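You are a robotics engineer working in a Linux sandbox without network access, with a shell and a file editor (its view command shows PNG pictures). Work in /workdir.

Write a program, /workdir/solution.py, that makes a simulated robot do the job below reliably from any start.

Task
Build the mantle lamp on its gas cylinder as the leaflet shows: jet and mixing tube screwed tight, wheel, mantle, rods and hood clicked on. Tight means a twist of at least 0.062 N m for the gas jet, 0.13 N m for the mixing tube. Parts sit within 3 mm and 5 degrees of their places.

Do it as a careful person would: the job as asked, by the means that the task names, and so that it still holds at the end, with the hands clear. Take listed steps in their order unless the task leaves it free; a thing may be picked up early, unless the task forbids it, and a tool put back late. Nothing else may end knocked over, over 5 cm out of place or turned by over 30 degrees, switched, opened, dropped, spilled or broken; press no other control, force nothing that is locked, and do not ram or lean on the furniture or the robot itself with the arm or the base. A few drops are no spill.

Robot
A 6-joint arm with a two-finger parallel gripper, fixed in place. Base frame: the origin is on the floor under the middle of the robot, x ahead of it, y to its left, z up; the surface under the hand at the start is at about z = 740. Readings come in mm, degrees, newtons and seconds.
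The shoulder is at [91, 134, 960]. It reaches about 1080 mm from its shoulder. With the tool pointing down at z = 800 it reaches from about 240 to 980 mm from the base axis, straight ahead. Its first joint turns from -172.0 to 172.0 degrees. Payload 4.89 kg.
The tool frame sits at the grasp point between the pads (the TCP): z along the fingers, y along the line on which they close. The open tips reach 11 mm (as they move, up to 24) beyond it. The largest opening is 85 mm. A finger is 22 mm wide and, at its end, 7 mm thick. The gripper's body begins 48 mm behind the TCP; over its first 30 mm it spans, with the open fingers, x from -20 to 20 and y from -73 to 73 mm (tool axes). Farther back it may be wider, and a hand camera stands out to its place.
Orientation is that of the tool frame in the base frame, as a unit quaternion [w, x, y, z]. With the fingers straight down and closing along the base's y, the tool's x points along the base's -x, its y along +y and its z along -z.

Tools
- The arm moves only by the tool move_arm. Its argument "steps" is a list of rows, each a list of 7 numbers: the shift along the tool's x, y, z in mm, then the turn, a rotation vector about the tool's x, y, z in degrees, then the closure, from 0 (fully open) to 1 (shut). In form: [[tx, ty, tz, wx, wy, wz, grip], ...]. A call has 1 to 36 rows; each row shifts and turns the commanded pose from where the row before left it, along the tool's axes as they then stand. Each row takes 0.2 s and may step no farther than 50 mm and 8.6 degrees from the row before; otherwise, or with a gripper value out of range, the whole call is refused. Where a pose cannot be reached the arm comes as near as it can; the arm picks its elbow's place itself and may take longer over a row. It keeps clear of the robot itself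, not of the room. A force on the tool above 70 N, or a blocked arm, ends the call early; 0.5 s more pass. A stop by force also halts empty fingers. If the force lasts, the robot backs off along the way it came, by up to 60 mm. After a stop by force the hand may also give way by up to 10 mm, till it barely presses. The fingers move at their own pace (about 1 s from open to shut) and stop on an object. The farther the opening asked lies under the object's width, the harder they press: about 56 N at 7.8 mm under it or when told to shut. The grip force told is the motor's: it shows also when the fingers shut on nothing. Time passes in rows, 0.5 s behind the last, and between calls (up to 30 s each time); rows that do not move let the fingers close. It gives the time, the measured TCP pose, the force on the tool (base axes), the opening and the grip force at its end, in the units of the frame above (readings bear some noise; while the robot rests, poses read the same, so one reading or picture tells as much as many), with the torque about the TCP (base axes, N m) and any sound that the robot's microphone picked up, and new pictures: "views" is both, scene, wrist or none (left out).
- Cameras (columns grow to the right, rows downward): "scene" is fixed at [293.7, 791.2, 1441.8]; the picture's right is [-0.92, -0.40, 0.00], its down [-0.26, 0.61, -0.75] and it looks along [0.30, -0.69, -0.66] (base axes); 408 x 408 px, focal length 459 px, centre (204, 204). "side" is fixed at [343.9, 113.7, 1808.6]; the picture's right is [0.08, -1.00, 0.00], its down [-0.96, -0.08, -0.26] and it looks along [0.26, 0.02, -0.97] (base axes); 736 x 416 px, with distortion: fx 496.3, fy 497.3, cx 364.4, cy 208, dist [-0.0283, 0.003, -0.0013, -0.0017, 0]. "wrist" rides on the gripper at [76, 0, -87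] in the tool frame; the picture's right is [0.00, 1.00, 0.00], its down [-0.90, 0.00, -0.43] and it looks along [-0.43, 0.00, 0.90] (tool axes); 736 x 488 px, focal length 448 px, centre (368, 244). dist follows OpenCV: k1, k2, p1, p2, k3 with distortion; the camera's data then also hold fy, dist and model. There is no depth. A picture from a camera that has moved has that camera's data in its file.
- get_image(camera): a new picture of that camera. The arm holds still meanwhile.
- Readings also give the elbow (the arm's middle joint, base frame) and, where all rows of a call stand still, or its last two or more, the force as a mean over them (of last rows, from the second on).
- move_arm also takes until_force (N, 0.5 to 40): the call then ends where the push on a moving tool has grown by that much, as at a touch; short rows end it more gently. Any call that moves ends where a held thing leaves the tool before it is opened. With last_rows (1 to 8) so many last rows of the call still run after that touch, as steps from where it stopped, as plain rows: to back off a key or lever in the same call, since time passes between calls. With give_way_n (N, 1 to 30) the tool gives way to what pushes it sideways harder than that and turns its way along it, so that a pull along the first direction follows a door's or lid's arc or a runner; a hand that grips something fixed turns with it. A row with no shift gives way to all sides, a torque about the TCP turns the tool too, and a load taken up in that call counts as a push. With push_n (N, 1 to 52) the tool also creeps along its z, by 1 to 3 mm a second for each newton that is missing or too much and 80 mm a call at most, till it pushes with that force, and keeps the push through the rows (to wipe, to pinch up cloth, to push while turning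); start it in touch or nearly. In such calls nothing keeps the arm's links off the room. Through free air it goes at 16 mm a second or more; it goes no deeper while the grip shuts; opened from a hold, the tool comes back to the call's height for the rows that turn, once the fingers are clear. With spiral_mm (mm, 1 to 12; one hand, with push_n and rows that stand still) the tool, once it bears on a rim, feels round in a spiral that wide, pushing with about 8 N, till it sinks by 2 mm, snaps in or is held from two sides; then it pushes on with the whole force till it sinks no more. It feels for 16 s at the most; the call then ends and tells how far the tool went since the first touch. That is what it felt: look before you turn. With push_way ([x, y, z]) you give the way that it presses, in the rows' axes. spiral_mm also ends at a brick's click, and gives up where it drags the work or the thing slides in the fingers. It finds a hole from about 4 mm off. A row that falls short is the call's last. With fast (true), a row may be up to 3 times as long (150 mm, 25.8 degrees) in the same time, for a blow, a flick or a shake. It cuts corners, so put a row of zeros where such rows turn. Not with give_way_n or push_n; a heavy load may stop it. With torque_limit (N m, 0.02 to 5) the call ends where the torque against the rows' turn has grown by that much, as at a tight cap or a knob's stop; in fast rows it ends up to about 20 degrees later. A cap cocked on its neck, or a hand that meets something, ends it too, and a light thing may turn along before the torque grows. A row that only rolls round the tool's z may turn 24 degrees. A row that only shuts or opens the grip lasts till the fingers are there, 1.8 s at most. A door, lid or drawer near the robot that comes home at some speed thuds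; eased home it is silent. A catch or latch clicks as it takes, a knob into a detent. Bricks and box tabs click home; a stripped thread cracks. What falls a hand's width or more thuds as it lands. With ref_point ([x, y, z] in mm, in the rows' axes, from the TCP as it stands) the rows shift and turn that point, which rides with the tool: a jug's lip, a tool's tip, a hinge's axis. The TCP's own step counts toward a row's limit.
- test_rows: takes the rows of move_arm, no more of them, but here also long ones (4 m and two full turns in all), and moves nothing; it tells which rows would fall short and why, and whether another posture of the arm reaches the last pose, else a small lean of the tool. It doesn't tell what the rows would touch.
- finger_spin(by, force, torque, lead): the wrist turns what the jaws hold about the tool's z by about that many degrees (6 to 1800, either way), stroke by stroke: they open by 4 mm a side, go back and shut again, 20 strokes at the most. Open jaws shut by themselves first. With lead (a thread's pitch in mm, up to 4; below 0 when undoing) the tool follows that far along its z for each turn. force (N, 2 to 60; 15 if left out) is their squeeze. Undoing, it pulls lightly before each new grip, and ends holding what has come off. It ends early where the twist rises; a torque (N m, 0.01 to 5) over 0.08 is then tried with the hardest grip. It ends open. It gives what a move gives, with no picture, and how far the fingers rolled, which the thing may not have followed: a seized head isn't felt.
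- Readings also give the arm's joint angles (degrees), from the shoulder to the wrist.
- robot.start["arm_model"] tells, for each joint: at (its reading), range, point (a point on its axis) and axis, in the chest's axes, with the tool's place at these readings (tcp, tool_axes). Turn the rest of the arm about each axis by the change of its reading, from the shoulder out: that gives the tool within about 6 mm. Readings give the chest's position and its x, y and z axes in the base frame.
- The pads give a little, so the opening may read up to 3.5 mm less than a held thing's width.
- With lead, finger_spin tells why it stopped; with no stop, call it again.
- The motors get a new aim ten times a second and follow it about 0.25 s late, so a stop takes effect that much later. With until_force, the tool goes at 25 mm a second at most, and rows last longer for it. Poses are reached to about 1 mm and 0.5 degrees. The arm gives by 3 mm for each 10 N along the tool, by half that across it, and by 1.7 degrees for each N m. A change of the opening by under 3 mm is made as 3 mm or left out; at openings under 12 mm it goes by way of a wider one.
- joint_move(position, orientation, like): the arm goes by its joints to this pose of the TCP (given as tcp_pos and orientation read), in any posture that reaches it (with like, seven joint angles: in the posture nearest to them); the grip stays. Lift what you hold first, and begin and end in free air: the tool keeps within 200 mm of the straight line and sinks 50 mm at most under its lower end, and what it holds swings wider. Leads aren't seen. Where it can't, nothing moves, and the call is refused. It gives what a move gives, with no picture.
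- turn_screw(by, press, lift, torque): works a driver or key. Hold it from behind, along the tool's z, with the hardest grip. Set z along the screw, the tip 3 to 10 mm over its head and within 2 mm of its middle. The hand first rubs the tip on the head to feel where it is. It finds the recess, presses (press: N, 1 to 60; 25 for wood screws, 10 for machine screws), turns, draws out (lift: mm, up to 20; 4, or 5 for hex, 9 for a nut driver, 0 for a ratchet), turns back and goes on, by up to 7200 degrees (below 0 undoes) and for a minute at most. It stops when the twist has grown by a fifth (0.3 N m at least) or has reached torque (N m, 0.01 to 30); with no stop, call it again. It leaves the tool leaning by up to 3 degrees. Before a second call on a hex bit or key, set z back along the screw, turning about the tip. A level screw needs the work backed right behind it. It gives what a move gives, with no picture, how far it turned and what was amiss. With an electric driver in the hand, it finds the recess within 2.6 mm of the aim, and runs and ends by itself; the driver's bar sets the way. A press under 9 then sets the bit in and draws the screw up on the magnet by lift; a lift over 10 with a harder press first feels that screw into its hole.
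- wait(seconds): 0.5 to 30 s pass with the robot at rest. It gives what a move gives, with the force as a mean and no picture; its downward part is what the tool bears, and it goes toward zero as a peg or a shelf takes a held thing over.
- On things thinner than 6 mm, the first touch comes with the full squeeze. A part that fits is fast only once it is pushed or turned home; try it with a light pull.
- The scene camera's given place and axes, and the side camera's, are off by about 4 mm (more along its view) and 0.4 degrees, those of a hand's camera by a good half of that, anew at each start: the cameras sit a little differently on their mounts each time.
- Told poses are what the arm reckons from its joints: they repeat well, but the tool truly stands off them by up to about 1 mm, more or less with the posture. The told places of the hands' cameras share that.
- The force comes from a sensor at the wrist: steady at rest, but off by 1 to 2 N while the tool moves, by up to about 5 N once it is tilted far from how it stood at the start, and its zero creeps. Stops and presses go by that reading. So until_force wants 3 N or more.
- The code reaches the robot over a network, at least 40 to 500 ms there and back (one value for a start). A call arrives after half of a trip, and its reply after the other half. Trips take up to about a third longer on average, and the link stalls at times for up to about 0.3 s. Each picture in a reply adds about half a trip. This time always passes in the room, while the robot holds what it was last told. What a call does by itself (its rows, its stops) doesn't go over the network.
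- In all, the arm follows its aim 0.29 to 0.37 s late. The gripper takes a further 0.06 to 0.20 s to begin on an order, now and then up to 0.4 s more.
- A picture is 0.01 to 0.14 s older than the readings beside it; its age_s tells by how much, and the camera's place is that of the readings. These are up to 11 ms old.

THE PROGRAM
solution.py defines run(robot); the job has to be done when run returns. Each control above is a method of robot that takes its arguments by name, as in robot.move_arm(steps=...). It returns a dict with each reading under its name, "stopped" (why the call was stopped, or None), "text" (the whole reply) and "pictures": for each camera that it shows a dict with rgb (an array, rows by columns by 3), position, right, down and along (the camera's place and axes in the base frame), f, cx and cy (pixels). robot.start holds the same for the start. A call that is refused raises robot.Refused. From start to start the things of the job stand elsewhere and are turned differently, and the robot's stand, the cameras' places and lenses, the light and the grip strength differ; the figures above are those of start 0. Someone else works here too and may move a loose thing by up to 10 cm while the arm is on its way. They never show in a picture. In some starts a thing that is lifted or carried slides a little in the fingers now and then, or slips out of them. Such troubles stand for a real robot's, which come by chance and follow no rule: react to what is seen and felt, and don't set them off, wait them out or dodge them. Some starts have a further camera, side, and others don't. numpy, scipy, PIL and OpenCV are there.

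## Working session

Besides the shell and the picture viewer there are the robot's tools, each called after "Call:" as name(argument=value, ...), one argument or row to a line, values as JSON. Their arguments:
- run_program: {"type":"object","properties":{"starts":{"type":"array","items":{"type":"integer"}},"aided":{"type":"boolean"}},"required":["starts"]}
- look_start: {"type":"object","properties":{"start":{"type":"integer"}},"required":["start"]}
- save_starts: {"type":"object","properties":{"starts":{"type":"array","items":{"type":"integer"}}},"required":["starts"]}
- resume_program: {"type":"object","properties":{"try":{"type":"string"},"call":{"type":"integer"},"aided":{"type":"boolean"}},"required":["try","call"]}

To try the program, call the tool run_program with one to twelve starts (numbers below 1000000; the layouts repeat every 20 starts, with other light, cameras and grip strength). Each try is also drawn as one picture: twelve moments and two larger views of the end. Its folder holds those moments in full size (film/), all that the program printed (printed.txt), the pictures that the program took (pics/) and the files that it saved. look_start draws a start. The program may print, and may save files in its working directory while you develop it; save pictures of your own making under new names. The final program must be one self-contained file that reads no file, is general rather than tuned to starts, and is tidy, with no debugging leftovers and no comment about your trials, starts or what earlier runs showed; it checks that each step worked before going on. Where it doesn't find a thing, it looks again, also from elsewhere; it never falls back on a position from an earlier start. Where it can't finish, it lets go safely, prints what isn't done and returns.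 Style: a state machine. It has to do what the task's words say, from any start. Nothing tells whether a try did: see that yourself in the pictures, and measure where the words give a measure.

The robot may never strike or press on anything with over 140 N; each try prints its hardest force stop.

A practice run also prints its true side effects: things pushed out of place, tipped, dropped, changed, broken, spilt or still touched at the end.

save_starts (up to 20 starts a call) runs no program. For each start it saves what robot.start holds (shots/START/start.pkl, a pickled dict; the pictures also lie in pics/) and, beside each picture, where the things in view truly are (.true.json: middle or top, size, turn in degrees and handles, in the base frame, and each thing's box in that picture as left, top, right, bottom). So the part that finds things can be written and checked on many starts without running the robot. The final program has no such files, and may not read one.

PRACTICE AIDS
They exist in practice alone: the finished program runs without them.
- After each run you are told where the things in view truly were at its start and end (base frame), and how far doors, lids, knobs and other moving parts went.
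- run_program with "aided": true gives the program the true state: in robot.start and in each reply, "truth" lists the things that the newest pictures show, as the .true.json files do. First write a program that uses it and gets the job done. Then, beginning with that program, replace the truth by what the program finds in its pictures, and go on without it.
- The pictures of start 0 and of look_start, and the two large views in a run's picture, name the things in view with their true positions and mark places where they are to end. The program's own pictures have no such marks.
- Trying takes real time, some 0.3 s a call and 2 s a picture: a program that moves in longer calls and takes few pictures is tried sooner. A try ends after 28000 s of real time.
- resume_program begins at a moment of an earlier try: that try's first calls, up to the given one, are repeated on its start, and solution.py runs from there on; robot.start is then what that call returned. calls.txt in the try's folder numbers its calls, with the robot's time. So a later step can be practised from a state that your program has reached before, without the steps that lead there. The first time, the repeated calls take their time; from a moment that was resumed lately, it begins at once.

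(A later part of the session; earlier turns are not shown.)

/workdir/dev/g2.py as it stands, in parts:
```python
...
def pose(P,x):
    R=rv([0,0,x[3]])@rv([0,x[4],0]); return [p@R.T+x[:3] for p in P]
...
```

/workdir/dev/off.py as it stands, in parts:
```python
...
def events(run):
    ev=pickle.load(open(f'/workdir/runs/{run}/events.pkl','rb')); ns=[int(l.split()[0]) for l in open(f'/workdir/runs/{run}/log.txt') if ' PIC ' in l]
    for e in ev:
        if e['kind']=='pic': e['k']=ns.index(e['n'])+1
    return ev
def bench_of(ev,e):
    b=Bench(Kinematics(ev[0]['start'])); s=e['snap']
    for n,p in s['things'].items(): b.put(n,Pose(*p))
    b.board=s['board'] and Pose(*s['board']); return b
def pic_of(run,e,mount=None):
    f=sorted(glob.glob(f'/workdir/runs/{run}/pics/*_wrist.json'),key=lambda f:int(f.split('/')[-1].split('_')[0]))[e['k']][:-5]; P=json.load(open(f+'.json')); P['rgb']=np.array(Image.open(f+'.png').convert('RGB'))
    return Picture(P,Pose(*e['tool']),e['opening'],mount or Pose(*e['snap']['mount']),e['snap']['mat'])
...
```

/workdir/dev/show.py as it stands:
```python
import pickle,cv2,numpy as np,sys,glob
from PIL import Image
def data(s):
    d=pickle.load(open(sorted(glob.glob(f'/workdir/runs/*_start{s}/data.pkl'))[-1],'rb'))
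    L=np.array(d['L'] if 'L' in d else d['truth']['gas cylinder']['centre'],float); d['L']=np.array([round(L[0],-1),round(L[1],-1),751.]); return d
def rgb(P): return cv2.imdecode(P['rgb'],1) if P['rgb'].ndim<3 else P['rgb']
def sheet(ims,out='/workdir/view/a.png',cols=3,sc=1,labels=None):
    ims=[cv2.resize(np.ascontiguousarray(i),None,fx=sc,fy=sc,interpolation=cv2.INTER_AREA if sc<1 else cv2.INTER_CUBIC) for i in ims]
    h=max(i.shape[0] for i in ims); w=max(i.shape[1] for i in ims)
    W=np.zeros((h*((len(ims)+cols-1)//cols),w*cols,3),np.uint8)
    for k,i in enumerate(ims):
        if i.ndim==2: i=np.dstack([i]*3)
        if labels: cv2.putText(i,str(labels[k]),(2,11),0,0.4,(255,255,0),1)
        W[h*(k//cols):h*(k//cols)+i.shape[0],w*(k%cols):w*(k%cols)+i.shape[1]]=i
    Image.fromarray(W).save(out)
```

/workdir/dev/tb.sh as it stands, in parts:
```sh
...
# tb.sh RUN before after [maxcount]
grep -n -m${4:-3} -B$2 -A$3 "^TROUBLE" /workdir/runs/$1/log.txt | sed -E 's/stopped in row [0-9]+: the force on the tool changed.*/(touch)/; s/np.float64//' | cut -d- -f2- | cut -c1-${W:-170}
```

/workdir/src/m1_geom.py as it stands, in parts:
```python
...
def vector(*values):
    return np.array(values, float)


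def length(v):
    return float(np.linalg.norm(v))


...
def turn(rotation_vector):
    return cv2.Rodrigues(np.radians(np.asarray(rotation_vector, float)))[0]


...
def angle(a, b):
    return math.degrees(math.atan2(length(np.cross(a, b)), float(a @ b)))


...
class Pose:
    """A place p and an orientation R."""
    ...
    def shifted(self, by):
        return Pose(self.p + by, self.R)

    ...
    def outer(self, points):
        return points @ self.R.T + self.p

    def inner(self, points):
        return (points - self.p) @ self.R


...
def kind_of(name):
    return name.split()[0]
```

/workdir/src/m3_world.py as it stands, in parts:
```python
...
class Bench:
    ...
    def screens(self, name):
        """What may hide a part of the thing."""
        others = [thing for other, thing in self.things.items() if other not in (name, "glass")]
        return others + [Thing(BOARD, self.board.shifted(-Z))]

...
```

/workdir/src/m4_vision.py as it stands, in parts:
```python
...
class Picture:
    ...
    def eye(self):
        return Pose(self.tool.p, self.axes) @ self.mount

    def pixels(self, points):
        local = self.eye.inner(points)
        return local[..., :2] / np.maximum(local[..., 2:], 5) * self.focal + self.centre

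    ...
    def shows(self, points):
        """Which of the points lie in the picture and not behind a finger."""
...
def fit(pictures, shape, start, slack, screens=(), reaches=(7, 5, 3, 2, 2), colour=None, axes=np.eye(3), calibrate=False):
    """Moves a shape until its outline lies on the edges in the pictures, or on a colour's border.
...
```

Call:
run_program(
  starts=[1,11,12,13,16,19],
  aided=true,
)

```text
start 1: the program ran to its end; ended at 415 s after 157 calls; force stops 0; side effects: none; picture: runs/023_start1/film.png
truly, at the start (base frame, mm): lamp dish middle [807.0, 441.0, 758.0], turned -180.0 degrees; spacer ring middle [724.0, 293.0, 756.0], turned -16.0 degrees; air sleeve middle [651.0, 121.0, 757.0], turned 68.0 degrees; lamp glass middle [819.0, 125.0, 799.0], turned -179.0 degrees; valve wheel middle [689.0, 380.0, 765.0], turned -90.0 degrees; gas jet middle [745.0, 144.0, 756.0], turned -105.0 degrees; mixing tube middle [700.0, 220.0, 773.0], turned -90.0 degrees; lamp mantle middle [721.0, -74.0, 765.0], turned -50.0 degrees; guard rod middle [715.0, 570.0, 799.0], turned -90.0 degrees; guard rod middle [715.0, 530.0, 799.0], turned -90.0 degrees; guard rod middle [715.0, 490.0, 799.0], turned -90.0 degrees; guard rod middle [715.0, 450.0, 799.0], turned -90.0 degrees; lamp hood middle [855.0, -35.0, 771.0], turned -90.0 degrees
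truly, at the end (base frame, mm): lamp dish middle [807.0, 441.0, 758.0], turned -180.0 degrees; spacer ring middle [724.0, 291.0, 756.0], turned -13.0 degrees; air sleeve middle [651.0, 124.0, 757.0], turned 80.0 degrees; lamp glass middle [821.0, 116.0, 799.0], turned -180.0 degrees; valve wheel middle [716.0, 377.0, 762.0], turned -95.0 degrees; gas jet middle [745.0, 144.0, 756.0], turned -105.0 degrees; mixing tube middle [701.0, 219.0, 773.0], turned -92.0 degrees; lamp mantle middle [733.0, -66.0, 765.0], turned -46.0 degrees; guard rod middle [715.0, 570.0, 799.0], turned -90.0 degrees; guard rod middle [715.0, 530.0, 799.0], turned -90.0 degrees; guard rod middle [715.0, 490.0, 799.0], turned -90.0 degrees; guard rod middle [715.0, 450.0, 799.0], turned -112.0 degrees; lamp hood middle [855.0, -35.0, 771.0], turned -94.0 degrees; gas cylinder middle [839.0, 270.0, 826.0], turned -90.0 degrees; mantle lamp leaflet middle [1115.0, 166.0, 873.0], turned -89.0 degrees; mantle lamp board middle [785.0, 270.0, 758.0], turned -90.0 degrees
rod 0 [715. 450. 799.] -> [([715.0, 570.0, 799.0], 0), ([715.0, 530.0, 799.0], 0), ([715.0, 490.0, 799.0], 0), ([715.0, 450.0, 799.0], 0)] []
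rod 3 [715. 570. 799.] -> [([715.0, 570.0, 799.0], 0), ([715.0, 530.0, 799.0], 0), ([715.0, 490.0, 799.0], 0), ([715.0, 450.0, 799.0], 0)] []
wheel [689. 380. 765.] -> [([716.0, 377.0, 762.0], 0)] []
tube [700. 220. 773.] -> [([701.0, 219.0, 773.0], 0)] []
sleeve [651. 121. 758.] -> [([651.0, 124.0, 757.0], 0)] []
mantle [720. -74. 764.] -> [([733.0, -66.0, 765.0], 87)] []
ring [724. 293. 756.] -> [([724.0, 291.0, 756.0], 0)] []
hood [855. -35. 771.] -> [([855.0, -35.0, 771.0], 0)] []
glass [819. 125. 799.] -> [([821.0, 116.0, 799.0], 0)] []
rod 1 [715. 489. 799.] -> [([715.0, 570.0, 799.0], 0), ([715.0, 530.0, 799.0], 0), ([715.0, 490.0, 799.0], 0), ([715.0, 450.0, 799.0], 0)] []
t 414.4 calls 157 left 13

start 11: the program ran to its end; ended at 360 s after 144 calls; force stops 0; side effects: none; picture: runs/023_start11/film.png
truly, at the start (base frame, mm): lamp dish middle [840.0, 402.0, 758.0], turned -4.0 degrees; spacer ring middle [699.0, 147.0, 756.0], turned 8.0 degrees; air sleeve middle [639.0, -14.0, 757.0], turned 34.0 degrees; lamp glass middle [777.0, -40.0, 799.0], turned -161.0 degrees; valve wheel middle [689.0, 230.0, 765.0], turned -90.0 degrees; gas jet middle [647.0, -72.0, 756.0], turned -35.0 degrees; mixing tube middle [696.0, 90.0, 763.0], turned 32.0 degrees; lamp mantle middle [743.0, -209.0, 764.0], turned 15.0 degrees; guard rod middle [715.0, 420.0, 799.0], turned -90.0 degrees; guard rod middle [715.0, 380.0, 799.0], turned -90.0 degrees; guard rod middle [715.0, 340.0, 799.0], turned -90.0 degrees; guard rod middle [715.0, 300.0, 799.0], turned -90.0 degrees; lamp hood middle [864.0, -245.0, 771.0], turned -61.0 degrees
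truly, at the end (base frame, mm): lamp dish middle [840.0, 402.0, 758.0], turned -4.0 degrees; spacer ring middle [699.0, 147.0, 756.0], turned 8.0 degrees; air sleeve middle [640.0, -13.0, 757.0], turned 26.0 degrees; lamp glass middle [778.0, -32.0, 799.0], turned -160.0 degrees; valve wheel middle [697.0, 192.0, 765.0], turned 106.0 degrees; gas jet middle [647.0, -72.0, 756.0], turned -35.0 degrees; mixing tube middle [691.0, 101.0, 763.0], turned 119.0 degrees; lamp mantle middle [743.0, -191.0, 765.0], turned 17.0 degrees; guard rod middle [715.0, 420.0, 799.0], turned -90.0 degrees; guard rod middle [715.0, 380.0, 799.0], turned -90.0 degrees; guard rod middle [715.0, 341.0, 799.0], turned -90.0 degrees; guard rod middle [714.0, 300.0, 799.0], turned -90.0 degrees; lamp hood middle [862.0, -243.0, 771.0], turned -59.0 degrees; mantle lamp leaflet middle [1090.0, -61.0, 873.0], turned -86.0 degrees; gas cylinder middle [839.0, 120.0, 826.0], turned -90.0 degrees; mantle lamp board middle [785.0, 120.0, 758.0], turned -90.0 degrees
rod 0 [715. 300. 799.] -> [([715.0, 420.0, 799.0], 0), ([715.0, 380.0, 799.0], 0), ([715.0, 340.0, 799.0], 0), ([714.0, 300.0, 799.0], 0)] []
rod 3 [715. 421. 799.] -> [([715.0, 420.0, 799.0], 0), ([715.0, 380.0, 799.0], 0), ([715.0, 340.0, 799.0], 0), ([714.0, 300.0, 799.0], 0)] []
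wheel [689. 230. 765.] -> [([697.0, 192.0, 765.0], 90)] []
tube [697.  90. 762.] -> [([691.0, 101.0, 763.0], 98)] []
sleeve [639. -14. 757.] -> [([640.0, -13.0, 757.0], 0)] []
mantle [ 743. -209.  764.] -> [([743.0, -191.0, 765.0], 87)] []
ring the fingers met something on their way in
hood [ 864. -245.  770.] -> [([862.0, -243.0, 771.0], 0)] []
glass [777. -40. 798.] -> [([778.0, -32.0, 799.0], 0)] []
rod 1 [715. 340. 799.] -> [([715.0, 420.0, 799.0], 0), ([715.0, 380.0, 799.0], 0), ([715.0, 341.0, 799.0], 0), ([714.0, 300.0, 799.0], 0)] []
t 360.0 calls 144 left 13

start 12: the program ran to its end; ended at 386 s after 151 calls; force stops 0; side effects: none; picture: runs/023_start12/film.png
truly, at the start (base frame, mm): lamp dish middle [612.0, 515.0, 758.0], turned -74.0 degrees; spacer ring middle [495.0, 260.0, 756.0], turned -90.0 degrees; air sleeve middle [444.0, 110.0, 757.0], turned -83.0 degrees; lamp glass middle [589.0, 53.0, 799.0], turned 145.0 degrees; valve wheel middle [489.0, 330.0, 765.0], turned -90.0 degrees; gas jet middle [479.0, 170.0, 756.0], turned 62.0 degrees; mixing tube middle [527.0, 177.0, 763.0], turned -69.0 degrees; lamp mantle middle [501.0, -169.0, 758.0], turned -135.0 degrees; guard rod middle [515.0, 520.0, 799.0], turned -90.0 degrees; guard rod middle [515.0, 480.0, 799.0], turned -90.0 degrees; guard rod middle [515.0, 440.0, 799.0], turned -90.0 degrees; guard rod middle [515.0, 400.0, 799.0], turned -90.0 degrees; lamp hood middle [622.0, -171.0, 769.0], turned -176.0 degrees; gas cylinder middle [639.0, 220.0, 826.0], turned -90.0 degrees; mantle lamp board middle [585.0, 220.0, 758.0], turned -90.0 degrees
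truly, at the end (base frame, mm): lamp dish middle [612.0, 515.0, 758.0], turned -74.0 degrees; spacer ring middle [495.0, 259.0, 756.0], turned -90.0 degrees; air sleeve middle [442.0, 111.0, 757.0], turned -80.0 degrees; lamp glass middle [586.0, 63.0, 799.0], turned 144.0 degrees; valve wheel middle [519.0, 331.0, 762.0], turned -94.0 degrees; gas jet middle [479.0, 170.0, 756.0], turned 61.0 degrees; mixing tube middle [521.0, 170.0, 763.0], turned -56.0 degrees; lamp mantle middle [489.0, -251.0, 754.0], turned -59.0 degrees; guard rod middle [515.0, 520.0, 799.0], turned -92.0 degrees; guard rod middle [515.0, 480.0, 799.0], turned -90.0 degrees; guard rod middle [515.0, 440.0, 799.0], turned -90.0 degrees; guard rod middle [515.0, 400.0, 799.0], turned -90.0 degrees; lamp hood middle [622.0, -173.0, 768.0], turned -177.0 degrees; mantle lamp leaflet middle [941.0, 116.0, 873.0], turned -87.0 degrees; gas cylinder middle [639.0, 220.0, 826.0], turned -90.0 degrees
rod 0 [515. 400. 799.] -> [([515.0, 520.0, 799.0], 0), ([515.0, 480.0, 799.0], 0), ([515.0, 440.0, 799.0], 0), ([515.0, 400.0, 799.0], 0)] []
rod 3 [515. 519. 800.] -> [([515.0, 520.0, 799.0], 0), ([515.0, 480.0, 799.0], 0), ([515.0, 440.0, 799.0], 0), ([515.0, 400.0, 799.0], 0)] []
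wheel [489. 330. 766.] -> [([519.0, 331.0, 762.0], 0)] []
tube [527. 177. 763.] -> [([521.0, 170.0, 763.0], 98)] []
sleeve [444. 110. 758.] -> [([442.0, 111.0, 757.0], 0)] []
mantle [ 502. -169.  758.] -> [([489.0, -251.0, 754.0], 87)] []
ring [495. 260. 756.] -> [([495.0, 259.0, 756.0], 0)] []
hood [ 622. -171.  769.] -> [([622.0, -173.0, 768.0], 14)] []
glass [589.  53. 799.] -> [([586.0, 63.0, 799.0], 0)] []
rod 1 [515. 439. 800.] -> [([515.0, 520.0, 799.0], 0), ([515.0, 480.0, 799.0], 0), ([515.0, 440.0, 799.0], 0), ([515.0, 400.0, 799.0], 0)] []
t 385.4 calls 151 left 13

start 13: the program ran to its end; ended at 404 s after 147 calls; force stops 0; side effects: none; picture: runs/023_start13/film.png
truly, at the start (base frame, mm): lamp dish middle [636.0, 463.0, 758.0], turned 116.0 degrees; spacer ring middle [512.0, 326.0, 756.0], turned 151.0 degrees; air sleeve middle [473.0, 101.0, 757.0], turned 14.0 degrees; lamp glass middle [645.0, 105.0, 799.0], turned -90.0 degrees; valve wheel middle [489.0, 380.0, 765.0], turned -90.0 degrees; gas jet middle [571.0, 126.0, 756.0], turned -52.0 degrees; mixing tube middle [522.0, 180.0, 763.0], turned -72.0 degrees; lamp mantle middle [727.0, -36.0, 764.0], turned 165.0 degrees; guard rod middle [515.0, 570.0, 799.0], turned -90.0 degrees; guard rod middle [515.0, 530.0, 799.0], turned -90.0 degrees; guard rod middle [515.0, 490.0, 799.0], turned -90.0 degrees; guard rod middle [515.0, 450.0, 799.0], turned -90.0 degrees; lamp hood middle [621.0, -82.0, 771.0], turned 165.0 degrees
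truly, at the end (base frame, mm): lamp dish middle [636.0, 463.0, 758.0], turned 116.0 degrees; spacer ring middle [509.0, 327.0, 756.0], turned 156.0 degrees; air sleeve middle [473.0, 101.0, 757.0], turned 7.0 degrees; lamp glass middle [644.0, 113.0, 799.0], turned -90.0 degrees; valve wheel middle [514.0, 384.0, 762.0], turned -66.0 degrees; gas jet middle [571.0, 126.0, 756.0], turned -52.0 degrees; mixing tube middle [513.0, 176.0, 763.0], turned -66.0 degrees; lamp mantle middle [721.0, -22.0, 765.0], turned 169.0 degrees; guard rod middle [515.0, 570.0, 799.0], turned -90.0 degrees; guard rod middle [515.0, 530.0, 799.0], turned -90.0 degrees; guard rod middle [515.0, 490.0, 799.0], turned -53.0 degrees; guard rod middle [514.0, 450.0, 799.0], turned -89.0 degrees; lamp hood middle [620.0, -82.0, 771.0], turned 166.0 degrees; mantle lamp leaflet middle [895.0, 186.0, 873.0], turned -84.0 degrees; gas cylinder middle [639.0, 270.0, 826.0], turned -90.0 degrees
rod 0 [515. 450. 799.] -> [([515.0, 570.0, 799.0], 0), ([515.0, 530.0, 799.0], 0), ([515.0, 490.0, 799.0], 0), ([514.0, 450.0, 799.0], 0)] []
rod 3 [515. 570. 799.] -> [([515.0, 570.0, 799.0], 0), ([515.0, 530.0, 799.0], 0), ([515.0, 490.0, 799.0], 0), ([514.0, 450.0, 799.0], 0)] []
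wheel [490. 380. 765.] -> [([514.0, 384.0, 762.0], 0)] []
tube [522. 180. 762.] -> [([513.0, 176.0, 763.0], 98)] []
sleeve [473. 101. 757.] -> [([473.0, 101.0, 757.0], 0)] []
mantle [727. -37. 764.] -> [([721.0, -22.0, 765.0], 87)] []
ring [512. 326. 755.] -> [([509.0, 327.0, 756.0], 0)] []
hood [621. -82. 770.] -> [([620.0, -82.0, 771.0], 0)] []
glass [645. 105. 798.] -> [([644.0, 113.0, 799.0], 0)] []
rod 1 [515. 490. 799.] -> [([515.0, 570.0, 799.0], 0), ([515.0, 530.0, 799.0], 0), ([515.0, 490.0, 799.0], 0), ([514.0, 450.0, 799.0], 0)] []
t 403.5 calls 147 left 13

start 16: the program ran to its end; ended at 337 s after 136 calls; force stops 0; side effects: none; picture: runs/023_start16/film.png
truly, at the start (base frame, mm): lamp dish middle [682.0, 507.0, 758.0], turned -84.0 degrees; spacer ring middle [551.0, 238.0, 756.0], turned -149.0 degrees; air sleeve middle [485.0, 196.0, 757.0], turned -118.0 degrees; lamp glass middle [689.0, 119.0, 799.0], turned -100.0 degrees; valve wheel middle [539.0, 380.0, 765.0], turned -90.0 degrees; gas jet middle [510.0, 307.0, 756.0], turned -97.0 degrees; mixing tube middle [548.0, 187.0, 763.0], turned -2.0 degrees; lamp mantle middle [582.0, -4.0, 764.0], turned -142.0 degrees; guard rod middle [565.0, 570.0, 799.0], turned -90.0 degrees; guard rod middle [565.0, 530.0, 799.0], turned -90.0 degrees; guard rod middle [565.0, 490.0, 799.0], turned -90.0 degrees; guard rod middle [565.0, 450.0, 799.0], turned -90.0 degrees; lamp hood middle [709.0, -87.0, 771.0], turned -103.0 degrees
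truly, at the end (base frame, mm): lamp dish middle [682.0, 507.0, 758.0], turned -84.0 degrees; spacer ring middle [552.0, 238.0, 756.0], turned -148.0 degrees; air sleeve middle [482.0, 201.0, 757.0], turned -118.0 degrees; lamp glass middle [688.0, 128.0, 799.0], turned -100.0 degrees; valve wheel middle [543.0, 398.0, 765.0], turned -87.0 degrees; gas jet middle [510.0, 307.0, 756.0], turned -97.0 degrees; mixing tube middle [548.0, 187.0, 763.0], turned -2.0 degrees; lamp mantle middle [585.0, -16.0, 765.0], turned -140.0 degrees; guard rod middle [565.0, 570.0, 799.0], turned -87.0 degrees; guard rod middle [565.0, 530.0, 799.0], turned -90.0 degrees; guard rod middle [565.0, 490.0, 799.0], turned -90.0 degrees; guard rod middle [605.0, 480.0, 774.0], turned -29.0 degrees; lamp hood middle [708.0, -86.0, 771.0], turned -101.0 degrees; mantle lamp leaflet middle [987.0, 137.0, 873.0], turned -78.0 degrees; gas cylinder middle [689.0, 270.0, 826.0], turned -90.0 degrees
rod 0 [565. 449. 799.] -> [([565.0, 570.0, 799.0], 0), ([565.0, 530.0, 799.0], 0), ([565.0, 490.0, 799.0], 0), ([605.0, 480.0, 774.0], 103)] []
rod 3 [565. 570. 799.] -> [([565.0, 570.0, 799.0], 0), ([565.0, 530.0, 799.0], 0), ([565.0, 490.0, 799.0], 0), ([605.0, 480.0, 774.0], 103)] []
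wheel [539. 380. 765.] -> [([543.0, 398.0, 765.0], 90)] []
sleeve [484. 196. 757.] -> [([482.0, 201.0, 757.0], 0)] []
mantle [581.  -3. 764.] -> [([585.0, -16.0, 765.0], 87)] []
ring [551. 238. 756.] -> [([552.0, 238.0, 756.0], 0)] []
hood [709. -87. 771.] -> [([708.0, -86.0, 771.0], 0)] []
glass [689. 119. 799.] -> [([688.0, 128.0, 799.0], 0)] []
rod 1 [565. 489. 799.] -> [([565.0, 570.0, 799.0], 0), ([565.0, 530.0, 799.0], 0), ([565.0, 490.0, 799.0], 0), ([605.0, 480.0, 774.0], 103)] []
t 336.8 calls 136 left 13

start 19: the program ran to its end; ended at 354 s after 140 calls; force stops 0; side effects: none; picture: runs/023_start19/film.png
truly, at the start (base frame, mm): lamp dish middle [712.0, 309.0, 758.0], turned 87.0 degrees; spacer ring middle [605.0, 139.0, 756.0], turned 25.0 degrees; air sleeve middle [525.0, 164.0, 757.0], turned -14.0 degrees; lamp glass middle [745.0, -45.0, 799.0], turned -90.0 degrees; valve wheel middle [589.0, 230.0, 765.0], turned -90.0 degrees; gas jet middle [562.0, 267.0, 756.0], turned -67.0 degrees; mixing tube middle [600.0, 70.0, 773.0], turned -90.0 degrees; lamp mantle middle [801.0, -135.0, 765.0], turned 68.0 degrees; guard rod middle [615.0, 420.0, 799.0], turned -90.0 degrees; guard rod middle [615.0, 380.0, 799.0], turned -90.0 degrees; guard rod middle [615.0, 340.0, 799.0], turned -90.0 degrees; guard rod middle [615.0, 300.0, 799.0], turned -90.0 degrees; lamp hood middle [749.0, -240.0, 771.0], turned 98.0 degrees
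truly, at the end (base frame, mm): lamp dish middle [712.0, 309.0, 758.0], turned 87.0 degrees; spacer ring middle [604.0, 140.0, 756.0], turned 23.0 degrees; air sleeve middle [527.0, 167.0, 757.0], turned -26.0 degrees; lamp glass middle [750.0, -38.0, 799.0], turned -89.0 degrees; valve wheel middle [613.0, 229.0, 762.0], turned -90.0 degrees; gas jet middle [562.0, 267.0, 756.0], turned -67.0 degrees; mixing tube middle [599.0, 69.0, 773.0], turned -78.0 degrees; lamp mantle middle [808.0, -125.0, 765.0], turned -7.0 degrees; guard rod middle [615.0, 420.0, 799.0], turned -90.0 degrees; guard rod middle [615.0, 380.0, 799.0], turned -90.0 degrees; guard rod middle [570.0, 324.0, 769.0], turned -65.0 degrees; guard rod middle [615.0, 301.0, 799.0], turned -93.0 degrees; lamp hood middle [751.0, -238.0, 771.0], turned 96.0 degrees; gas cylinder middle [739.0, 120.0, 826.0], turned -90.0 degrees; mantle lamp leaflet middle [1044.0, 20.0, 873.0], turned -73.0 degrees; mantle lamp board middle [685.0, 120.0, 758.0], turned -90.0 degrees
rod 0 [615. 301. 799.] -> [([615.0, 420.0, 799.0], 0), ([615.0, 380.0, 799.0], 0), ([615.0, 340.0, 799.0], 0), ([615.0, 301.0, 799.0], 0)] []
rod 3 [615. 421. 799.] -> [([615.0, 420.0, 799.0], 0), ([615.0, 380.0, 799.0], 0), ([615.0, 340.0, 799.0], 0), ([615.0, 301.0, 799.0], 0)] []
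wheel [590. 231. 765.] -> [([613.0, 229.0, 762.0], 0)] []
tube [601.  71. 773.] -> [([599.0, 69.0, 773.0], 0)] []
sleeve [526. 165. 757.] -> [([527.0, 167.0, 757.0], 0)] []
mantle [ 798. -133.  764.] -> [([808.0, -125.0, 765.0], 87)] []
ring [606. 140. 756.] -> [([604.0, 140.0, 756.0], 0)] []
hood [ 750. -239.  771.] -> [([751.0, -238.0, 771.0], 0)] []
glass [746. -44. 799.] -> [([750.0, -38.0, 799.0], 0)] []
rod 1 [615. 341. 799.] -> [([615.0, 420.0, 799.0], 0), ([615.0, 380.0, 799.0], 0), ([570.0, 324.0, 769.0], 109), ([615.0, 301.0, 799.0], 0)] []
t 353.6 calls 140 left 13
```

```bash
cd /workdir/dev; cat > t1.py <<'E'
from off import *
ims=[]
for run,c in (('023_start16',vector(605,480,774)),('023_start19',vector(570,324,769))):
    ev=events(run); es=[e for e in ev if e['kind']=='pic' and any(length(t['centre']-c)<4 for t in e['truth']) and e['opening']>80]
    ps=[pic_of(run,e) for e in es]; ps=[p for p in ps if p.shows(c+np.array([[0,0,0],[50,0,0],[-50,0,0],[0,50,0],[0,-50,0]])).all()]; print(len(ps),[round(length(p.eye.p-c)) for p in ps])
    for p in ps[:3]+ps[-2:]:
        u=p.pixels(c).astype(int); r=int(70*448/length(p.eye.p-c)); im=np.clip(p.rgb[max(0,u[1]-r):u[1]+r,max(0,u[0]-r):u[0]+r],0,255).astype(np.uint8); ims.append(cv2.resize(im,(230,230)))
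sheet(ims,cols=5)
E
python t1.py
```

```text
11 [288, 308, 260, 280, 235, 264, 280, 273, 294, 461, 396]
2 [450, 384]
```

View /workdir/view/a.png

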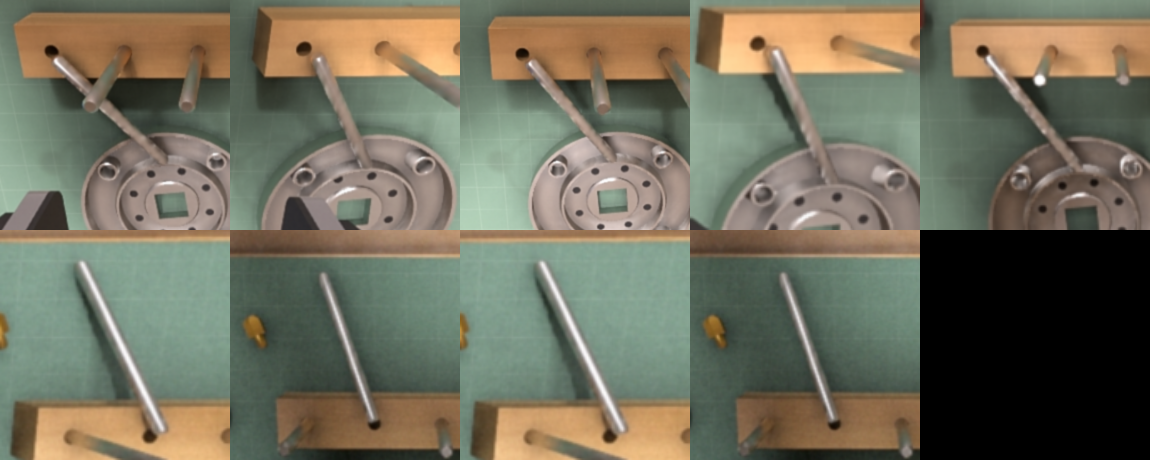

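```bash
cd /workdir; for s in 0 2 5 6 7 8 9 10; do grep "fing0" runs/022_start$s/log.txt | sed -E 's/.*rolled: ([0-9.]+).*/\1/' | tr '\n' ' '; echo; done; cat > dev/chk.py <<'E'
from off import *
import sys
rows={}
for d in sorted(sum((glob.glob(f'/workdir/runs/{p}*') for p in sys.argv[1:]),[])):
    run=d.split('/')[-1]; ev=events(run); es=[e for e in ev if e['kind']=='pic' and e['state']=='CHECK']
    for a,b in zip(es,es[1:]):
        if a['step']!=b['step'] or b['n']-a['n']>2: continue
        n=a['step']; be=bench_of(ev,a); th=be.things[n]; ps=[pic_of(run,a),pic_of(run,b)]
        def chk(pose):
            fs=[fit(ps,th.shape,pose@Pose(R=turn(y*Z)),(3,3,3,5,5,8),be.screens(n),(6,4,3,2,2)) for y in ((0,15,30,45) if n=='jet' else (0,))]
            f=max(fs,key=lambda f:f.score); dv=pose.inner(f.pose.outer(th.shape.middle))-th.shape.middle
            return f.score,length(dv[:2]),dv[2],angle(f.pose.axis,pose.axis)
        r=chk(th.pose); w=chk(th.pose.shifted(th.pose.axis*-4))
        rows.setdefault(kind_of(n),[]).append((*r,*w))
for k,v in rows.items():
    v=np.array(v); print(k,len(v),'score',v[:,0].min().round(2),v[:,0].mean().round(2),'lat',v[:,1].max().round(1),'z',v[:,2].min().round(1),v[:,2].max().round(1),'tilt',v[:,3].max().round(1),'| 4 high: score',v[:,4].min().round(2),v[:,4].max().round(2),'z',v[:,6].min().round(1),v[:,6].max().round(1))
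E
cd dev; python chk.py 022_start{0,2,5,6,7,8,9,10} 018_start3
```

```text
720.0 351.0 1.0 720.0 377.0 0.0 
720.0 343.0 1.0 720.0 368.0 0.0 
720.0 373.0 1.0 720.0 341.0 0.0 
720.0 342.0 1.0 720.0 342.0 0.0 
720.0 352.0 0.0 720.0 377.0 0.0 
720.0 356.0 1.0 720.0 368.0 0.0 
720.0 353.0 1.0 720.0 379.0 0.0 
720.0 349.0 0.0 720.0 374.0 0.0 
wheel 9 score 0.78 0.9 lat 0.7 z -0.5 -0.0 tilt 0.9 | 4 high: score 0.78 0.98 z 3.5 4.0
dish 9 score 0.68 0.73 lat 0.9 z -0.7 -0.0 tilt 1.1 | 4 high: score 0.68 0.76 z 3.3 4.0
ring 9 score 0.84 0.9 lat 1.0 z -0.8 -0.3 tilt 1.3 | 4 high: score 0.85 0.96 z 3.2 3.7
jet 9 score 0.59 0.73 lat 0.3 z -0.6 0.0 tilt 3.2 | 4 high: score 0.41 0.8 z 0.0 3.9
tube 9 score 0.72 0.87 lat 0.4 z -0.6 0.1 tilt 0.3 | 4 high: score 0.73 0.92 z 3.3 4.1
sleeve 9 score 0.6 0.81 lat 0.8 z -0.0 0.8 tilt 1.4 | 4 high: score 0.62 0.89 z 3.9 4.7
mantle 9 score 0.62 0.79 lat 0.7 z -0.1 0.4 tilt 1.5 | 4 high: score 0.62 0.87 z 3.9 4.4
rod 36 score 0.7 0.85 lat 1.8 z -1.1 0.0 tilt 1.4 | 4 high: score 0.66 0.94 z -0.5 3.9
glass 9 score 0.56 0.72 lat 1.4 z -0.6 -0.3 tilt 0.5 | 4 high: score 0.37 0.74 z 0.8 3.7
hood 9 score 0.77 0.9 lat 0.9 z -0.6 -0.1 tilt 0.8 | 4 high: score 0.77 0.97 z 3.4 3.9
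```

```bash
cd /workdir && wc -l src/*.py dev/*.py && cat src/m0_head.py src/m1_geom.py
```

```text
    24 src/m0_head.py
   227 src/m1_geom.py
   173 src/m2_robot.py
   137 src/m3_world.py
   279 src/m4_vision.py
   210 src/m5_locate.py
   174 src/m6_plan.py
   203 src/m7_hand.py
   232 src/m8_job.py
    12 dev/build.py
    16 dev/chk.py
    33 dev/col.py
    64 dev/collect.py
    12 dev/e1.py
    17 dev/e10.py
    31 dev/e11.py
    10 dev/e12.py
    13 dev/e13.py
    22 dev/e2.py
    23 dev/e3.py
    22 dev/e4.py
    27 dev/e5.py
    16 dev/e6.py
     8 dev/e7.py
    10 dev/e8.py
    22 dev/e9.py
     6 dev/ed.py
    71 dev/fit0.py
    15 dev/g1.py
    21 dev/g2.py
    11 dev/g3.py
     9 dev/grid.py
    18 dev/grips.py
    17 dev/h1.py
    19 dev/inhand.py
    86 dev/lib0.py
    16 dev/mont.py
    51 dev/off.py
    19 dev/p1.py
    24 dev/p2.py
    15 dev/show.py
    13 dev/slides.py
     8 dev/t1.py
    80 dev/trace.py
    13 dev/v1.py
    13 dev/v2.py
     8 dev/v3.py
    11 dev/v4.py
    20 dev/v5.py
     9 dev/v6.py
    28 dev/v7.py
    15 dev/v8.py
    11 dev/v9.py
  2644 total
"""Builds the mantle lamp on its gas cylinder, in the order of the leaflet.

The wrist camera finds every part by its colour and then fits the part's outline to several
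pictures. A model of the hand and of the bench picks grips and paths that touch nothing else.
Parts are set on by feel, and each step is checked before the next one begins.

Lengths are in mm, angles in degrees, forces in N and torques in N m.
"""
import itertools
import math
from collections import Counter, namedtuple
from enum import Enum, auto
from functools import cached_property

import cv2
import numpy as np
from scipy.spatial import ConvexHull
from scipy.spatial.transform import Rotation


class Trouble(Exception):
    """A step did not go as planned; it may be tried again."""


# ---------------------------------------------------------------------------------------------
# Geometry
# ---------------------------------------------------------------------------------------------

X, Y, Z = np.eye(3)
POINTING_DOWN = np.diag([-1.0, 1.0, -1.0])


def vector(*values):
    return np.array(values, float)


def length(v):
    return float(np.linalg.norm(v))


def unit(v):
    return v / np.linalg.norm(v)


def turn(rotation_vector):
    return cv2.Rodrigues(np.radians(np.asarray(rotation_vector, float)))[0]


def turn_of(matrix):
    return Rotation.from_matrix(matrix).as_rotvec(degrees=True)


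def across(v, direction):
    """The part of v that is square to a unit direction."""
    return v - direction * (v @ direction)


def angle(a, b):
    return math.degrees(math.atan2(length(np.cross(a, b)), float(a @ b)))


def swing(a, b):
    """The shortest rotation that takes the direction a to the direction b."""
    normal = np.cross(a, b)
    if length(normal) < 1e-9:
        normal = np.cross(a, X if abs(a[0]) < 0.9 else Y)
    return turn(unit(normal) * angle(a, b))


def heading(degrees):
    return vector(math.cos(math.radians(degrees)), math.sin(math.radians(degrees)), 0)


def bearing(v):
    return math.degrees(math.atan2(v[1], v[0]))


def distance_to_segment(points, a, b):
    share = np.clip((points - a) @ (b - a) / max((b - a) @ (b - a), 1e-9), 0, 1)
    return np.linalg.norm(points - a - share[:, None] * (b - a), axis=1)


def distance_to_box(points, half):
    """Signed distance of points from a box around the origin."""
    beyond = np.abs(points) - half
    return np.linalg.norm(np.maximum(beyond, 0), axis=-1) + np.minimum(beyond.max(axis=-1), 0)


def distance_to_drum(points, radius, half_height):
    return distance_to_box(np.c_[np.hypot(points[:, 0], points[:, 1]), points[:, 2]], vector(radius, half_height))


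class Pose:
    """A place p and an orientation R."""

    def __init__(self, p=(0, 0, 0), R=None):
        self.p = np.array(p, float)
        self.R = np.eye(3) if R is None else R

    def __matmul__(self, other):
        return Pose(self.p + self.R @ other.p, self.R @ other.R)

    @property
    def axis(self):
        return self.R[:, 2]

    def inverse(self):
        return Pose(-self.p @ self.R, self.R.T)

    def shifted(self, by):
        return Pose(self.p + by, self.R)

    def turned(self, rotation, pivot):
        return Pose(pivot + rotation @ (self.p - pivot), rotation @ self.R)

    def outer(self, points):
        return points @ self.R.T + self.p

    def inner(self, points):
        return (points - self.p) @ self.R


def straight(start, goal, step=40.0, twist=8.0):
    """Poses from after start up to goal, no farther apart than step and twist."""
    rotation = turn_of(goal.R @ start.R.T)
    count = max(1, math.ceil(max(length(goal.p - start.p) / step, length(rotation) / twist)))
    return [Pose(start.p + (goal.p - start.p) * k / count, turn(rotation * k / count) @ start.R)
            for k in range(1, count + 1)]


def legs(corners):
    """Poses from after the first corner to the last, with a halt at each so that none is cut."""
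    return [pose for a, b in zip(corners, corners[1:]) if length(b.p - a.p) > 0.1 for pose in straight(a, b) + [b]]


# ---------------------------------------------------------------------------------------------
# The things of the job. A part's origin is the middle of its lower end as it sits in the lamp.
# ---------------------------------------------------------------------------------------------

Solid = namedtuple("Solid", "corners skin")


def circle(radius, z, sides=48, phase=0.0, at=(0, 0)):
    a = np.radians(phase + np.arange(sides) * 360 / sides)
    return np.c_[at[0] + radius * np.cos(a), at[1] + radius * np.sin(a), np.full(sides, float(z))]


def lathe(*profile, sides=40, phase=0.0, frame=Pose()):
    """A turned body, given by (radius, height) pairs."""
    corners = np.concatenate([circle(r, z, sides, phase) for r, z in profile])
    line = np.array([(0, profile[0][1]), *profile, (0, profile[-1][1])], float)
    spacing = 4.0 + line[:, 0].max() / 16
    skin = [circle(r, z, max(1, math.ceil(2 * math.pi * r / spacing)))
            for a, b in zip(line, line[1:])
            for r, z in np.linspace(a, b, math.ceil(length(b - a) / spacing) + 1)[1:]]
    return Solid(frame.outer(corners), frame.outer(np.concatenate(skin)))


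def cuboid(xs, ys, zs, spacing=6.0, frame=Pose()):
    ticks = [np.linspace(a, b, math.ceil((b - a) / spacing) + 1) for a, b in (xs, ys, zs)]
    grid = np.array(list(itertools.product(*ticks)))
    on_face = ((grid == grid[0]) | (grid == grid[-1])).any(axis=1)
    corners = np.array(list(itertools.product(xs, ys, zs)), float)
    return Solid(frame.outer(corners), frame.outer(grid[on_face]))


class Shape:
    """Solids, whose hulls make up the outline, and marks: closed edges on upper faces."""

    def __init__(self, *solids, marks=()):
        self.solids = [solid.corners for solid in solids]
        self.marks = list(marks)
        self.skin = np.concatenate([solid.skin for solid in solids])
        self.corners = np.concatenate(self.solids)
        self.middle = (self.corners.min(axis=0) + self.corners.max(axis=0)) / 2
        self.half = self.corners.max(axis=0) - self.middle
        self.height = 2 * self.half[2]

    @cached_property
    def faces(self):
        return [np.unique(ConvexHull(solid).equations.round(5), axis=0) for solid in self.solids]

    def hides(self, eye, points):
        """Which of the points lie behind the shape, seen from the eye (all in the shape's frame)."""
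        hidden = np.zeros(len(points), bool)
        for faces in self.faces:
            outside = faces[:, :3] @ eye + faces[:, 3] + 0.35
            rate = (points - eye) @ faces[:, :3].T
            share = -outside / np.where(np.abs(rate) < 1e-9, 1e-9, rate)
            enter = np.where(rate < 0, share, 0).max(axis=1)
            leave = np.where(rate >= 0, share, 1).min(axis=1)
            hidden |= enter < leave
        return hidden


SPINDLE = Pose((0, 0, 110), turn(-90 * Y))
SOCKETS = [51 * heading(45 + 90 * k) for k in range(4)]
BULB = [(13.8 * math.cos(a), 27.7 + 16 * math.sin(a)) for a in np.linspace(-1.2, 1.5, 12)]
TANK = lathe((66, 0), (76, 10), (80, 25), (80, 62), (76, 76), (66, 88), (45, 97), (16, 101))
STEM = lathe((5.7, 126), (5.7, 148.8), (4.5, 150), sides=32)
FLANGE = lathe((22.2, 118), (22.2, 121.6), sides=64)
BOSS = lathe((13.5, 121.6), (13.5, 126), sides=4, phase=45)
SHAFT = lathe((6.26, 0), (6.26, 70.1), sides=32, frame=SPINDLE)
PIN = lathe((3.5, 68), (3.5, 79.3), (2.5, 82.1), sides=32, frame=SPINDLE)

SHAPES = {
    "cylinder": Shape(TANK, STEM, FLANGE, BOSS, SHAFT, PIN),
    "tank": Shape(TANK),
    "valve": Shape(STEM, FLANGE, BOSS, SHAFT, PIN),
    "wheel": Shape(lathe((13, 0), (15.5, 2.5), (15.5, 19.7), (13, 22.2), sides=8, phase=22.5)),
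    "dish": Shape(lathe((60.1, 0), (60.1, 13.2), (58, 4.3), (39, 4.3), (37.5, 13.1), (36, 4.3), sides=96),
                  marks=[circle(14.5, 7.2, 4, 45)]
                  + [circle(5.8, 14, 24, at=socket) for socket in SOCKETS]
                  + [circle(2.7, 4.3, 20, at=27 * heading(22.5 + 45 * k)) for k in range(8)]),
    "ring": Shape(lathe((15.9, 0), (15.9, 9.8)), marks=[circle(6.3, 9.8, 32)]),
    "jet": Shape(lathe((1.9, 0), (2.8, 0.9), (2.8, 7.8), sides=20),
                 lathe((5.85, 7.8), (5.85, 16.7), (3.4, 19.5), sides=6), marks=[circle(3.4, 19.5, 6)]),
    "tube": Shape(lathe((12.85, 0), (12.85, 13.2)), lathe((8.95, 12), (8.95, 42.5), (7.9, 43.8)),
                  marks=[circle(6.2, 43.8, 32)]),
    "sleeve": Shape(lathe((12.3, 0), (12.3, 12.6)), marks=[circle(10, 12.6)]),
    "mantle": Shape(lathe((12.45, 0), (12.45, 13.2)), lathe(*BULB, sides=32)),
    "rod": Shape(lathe((2.3, 0.6), (3.45, 2.2), (3.45, 94.5), (2.45, 96.3), sides=20), marks=[circle(2.45, 96.3, 20)]),
    "glass": Shape(lathe((42, 0), (42, 96), sides=72), marks=[circle(42, 96, 72), circle(39, 96, 72)]),
    "hood": Shape(lathe((62.2, 9.5), (40, 18.5), (12, 24), sides=96),
                  lathe((9.8, 23), (9.8, 38.5), (8.4, 40), sides=32),
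                  lathe((38, 0), (38, 10))),
    "board": Shape(cuboid((-170, 170), (-380, 380), (-11, 0), 400)),
    "mat": Shape(cuboid((-167.4, 167.4), (-377.4, 377.4), (-0.2, 0), 400)),
    "rack": Shape(cuboid((-15, 15), (-78, 78), (0, 26))),
    "block": Shape(cuboid((-15, 15), (-15, 15), (0, 8))),
    "leaflet": Shape(cuboid((0, 2), (-210, 210), (0, 300), 15, Pose(R=turn(28 * Y)))),
}


class Thing:
    """A shape at a pose."""

    def __init__(self, shape, pose):
        self.shape, self.pose = shape, pose
        self.middle = pose.outer(shape.middle)
        self.radius = length(shape.half)

    @cached_property
    def skin(self):
        return self.pose.outer(self.shape.skin)


def kind_of(name):
    return name.split()[0]
```

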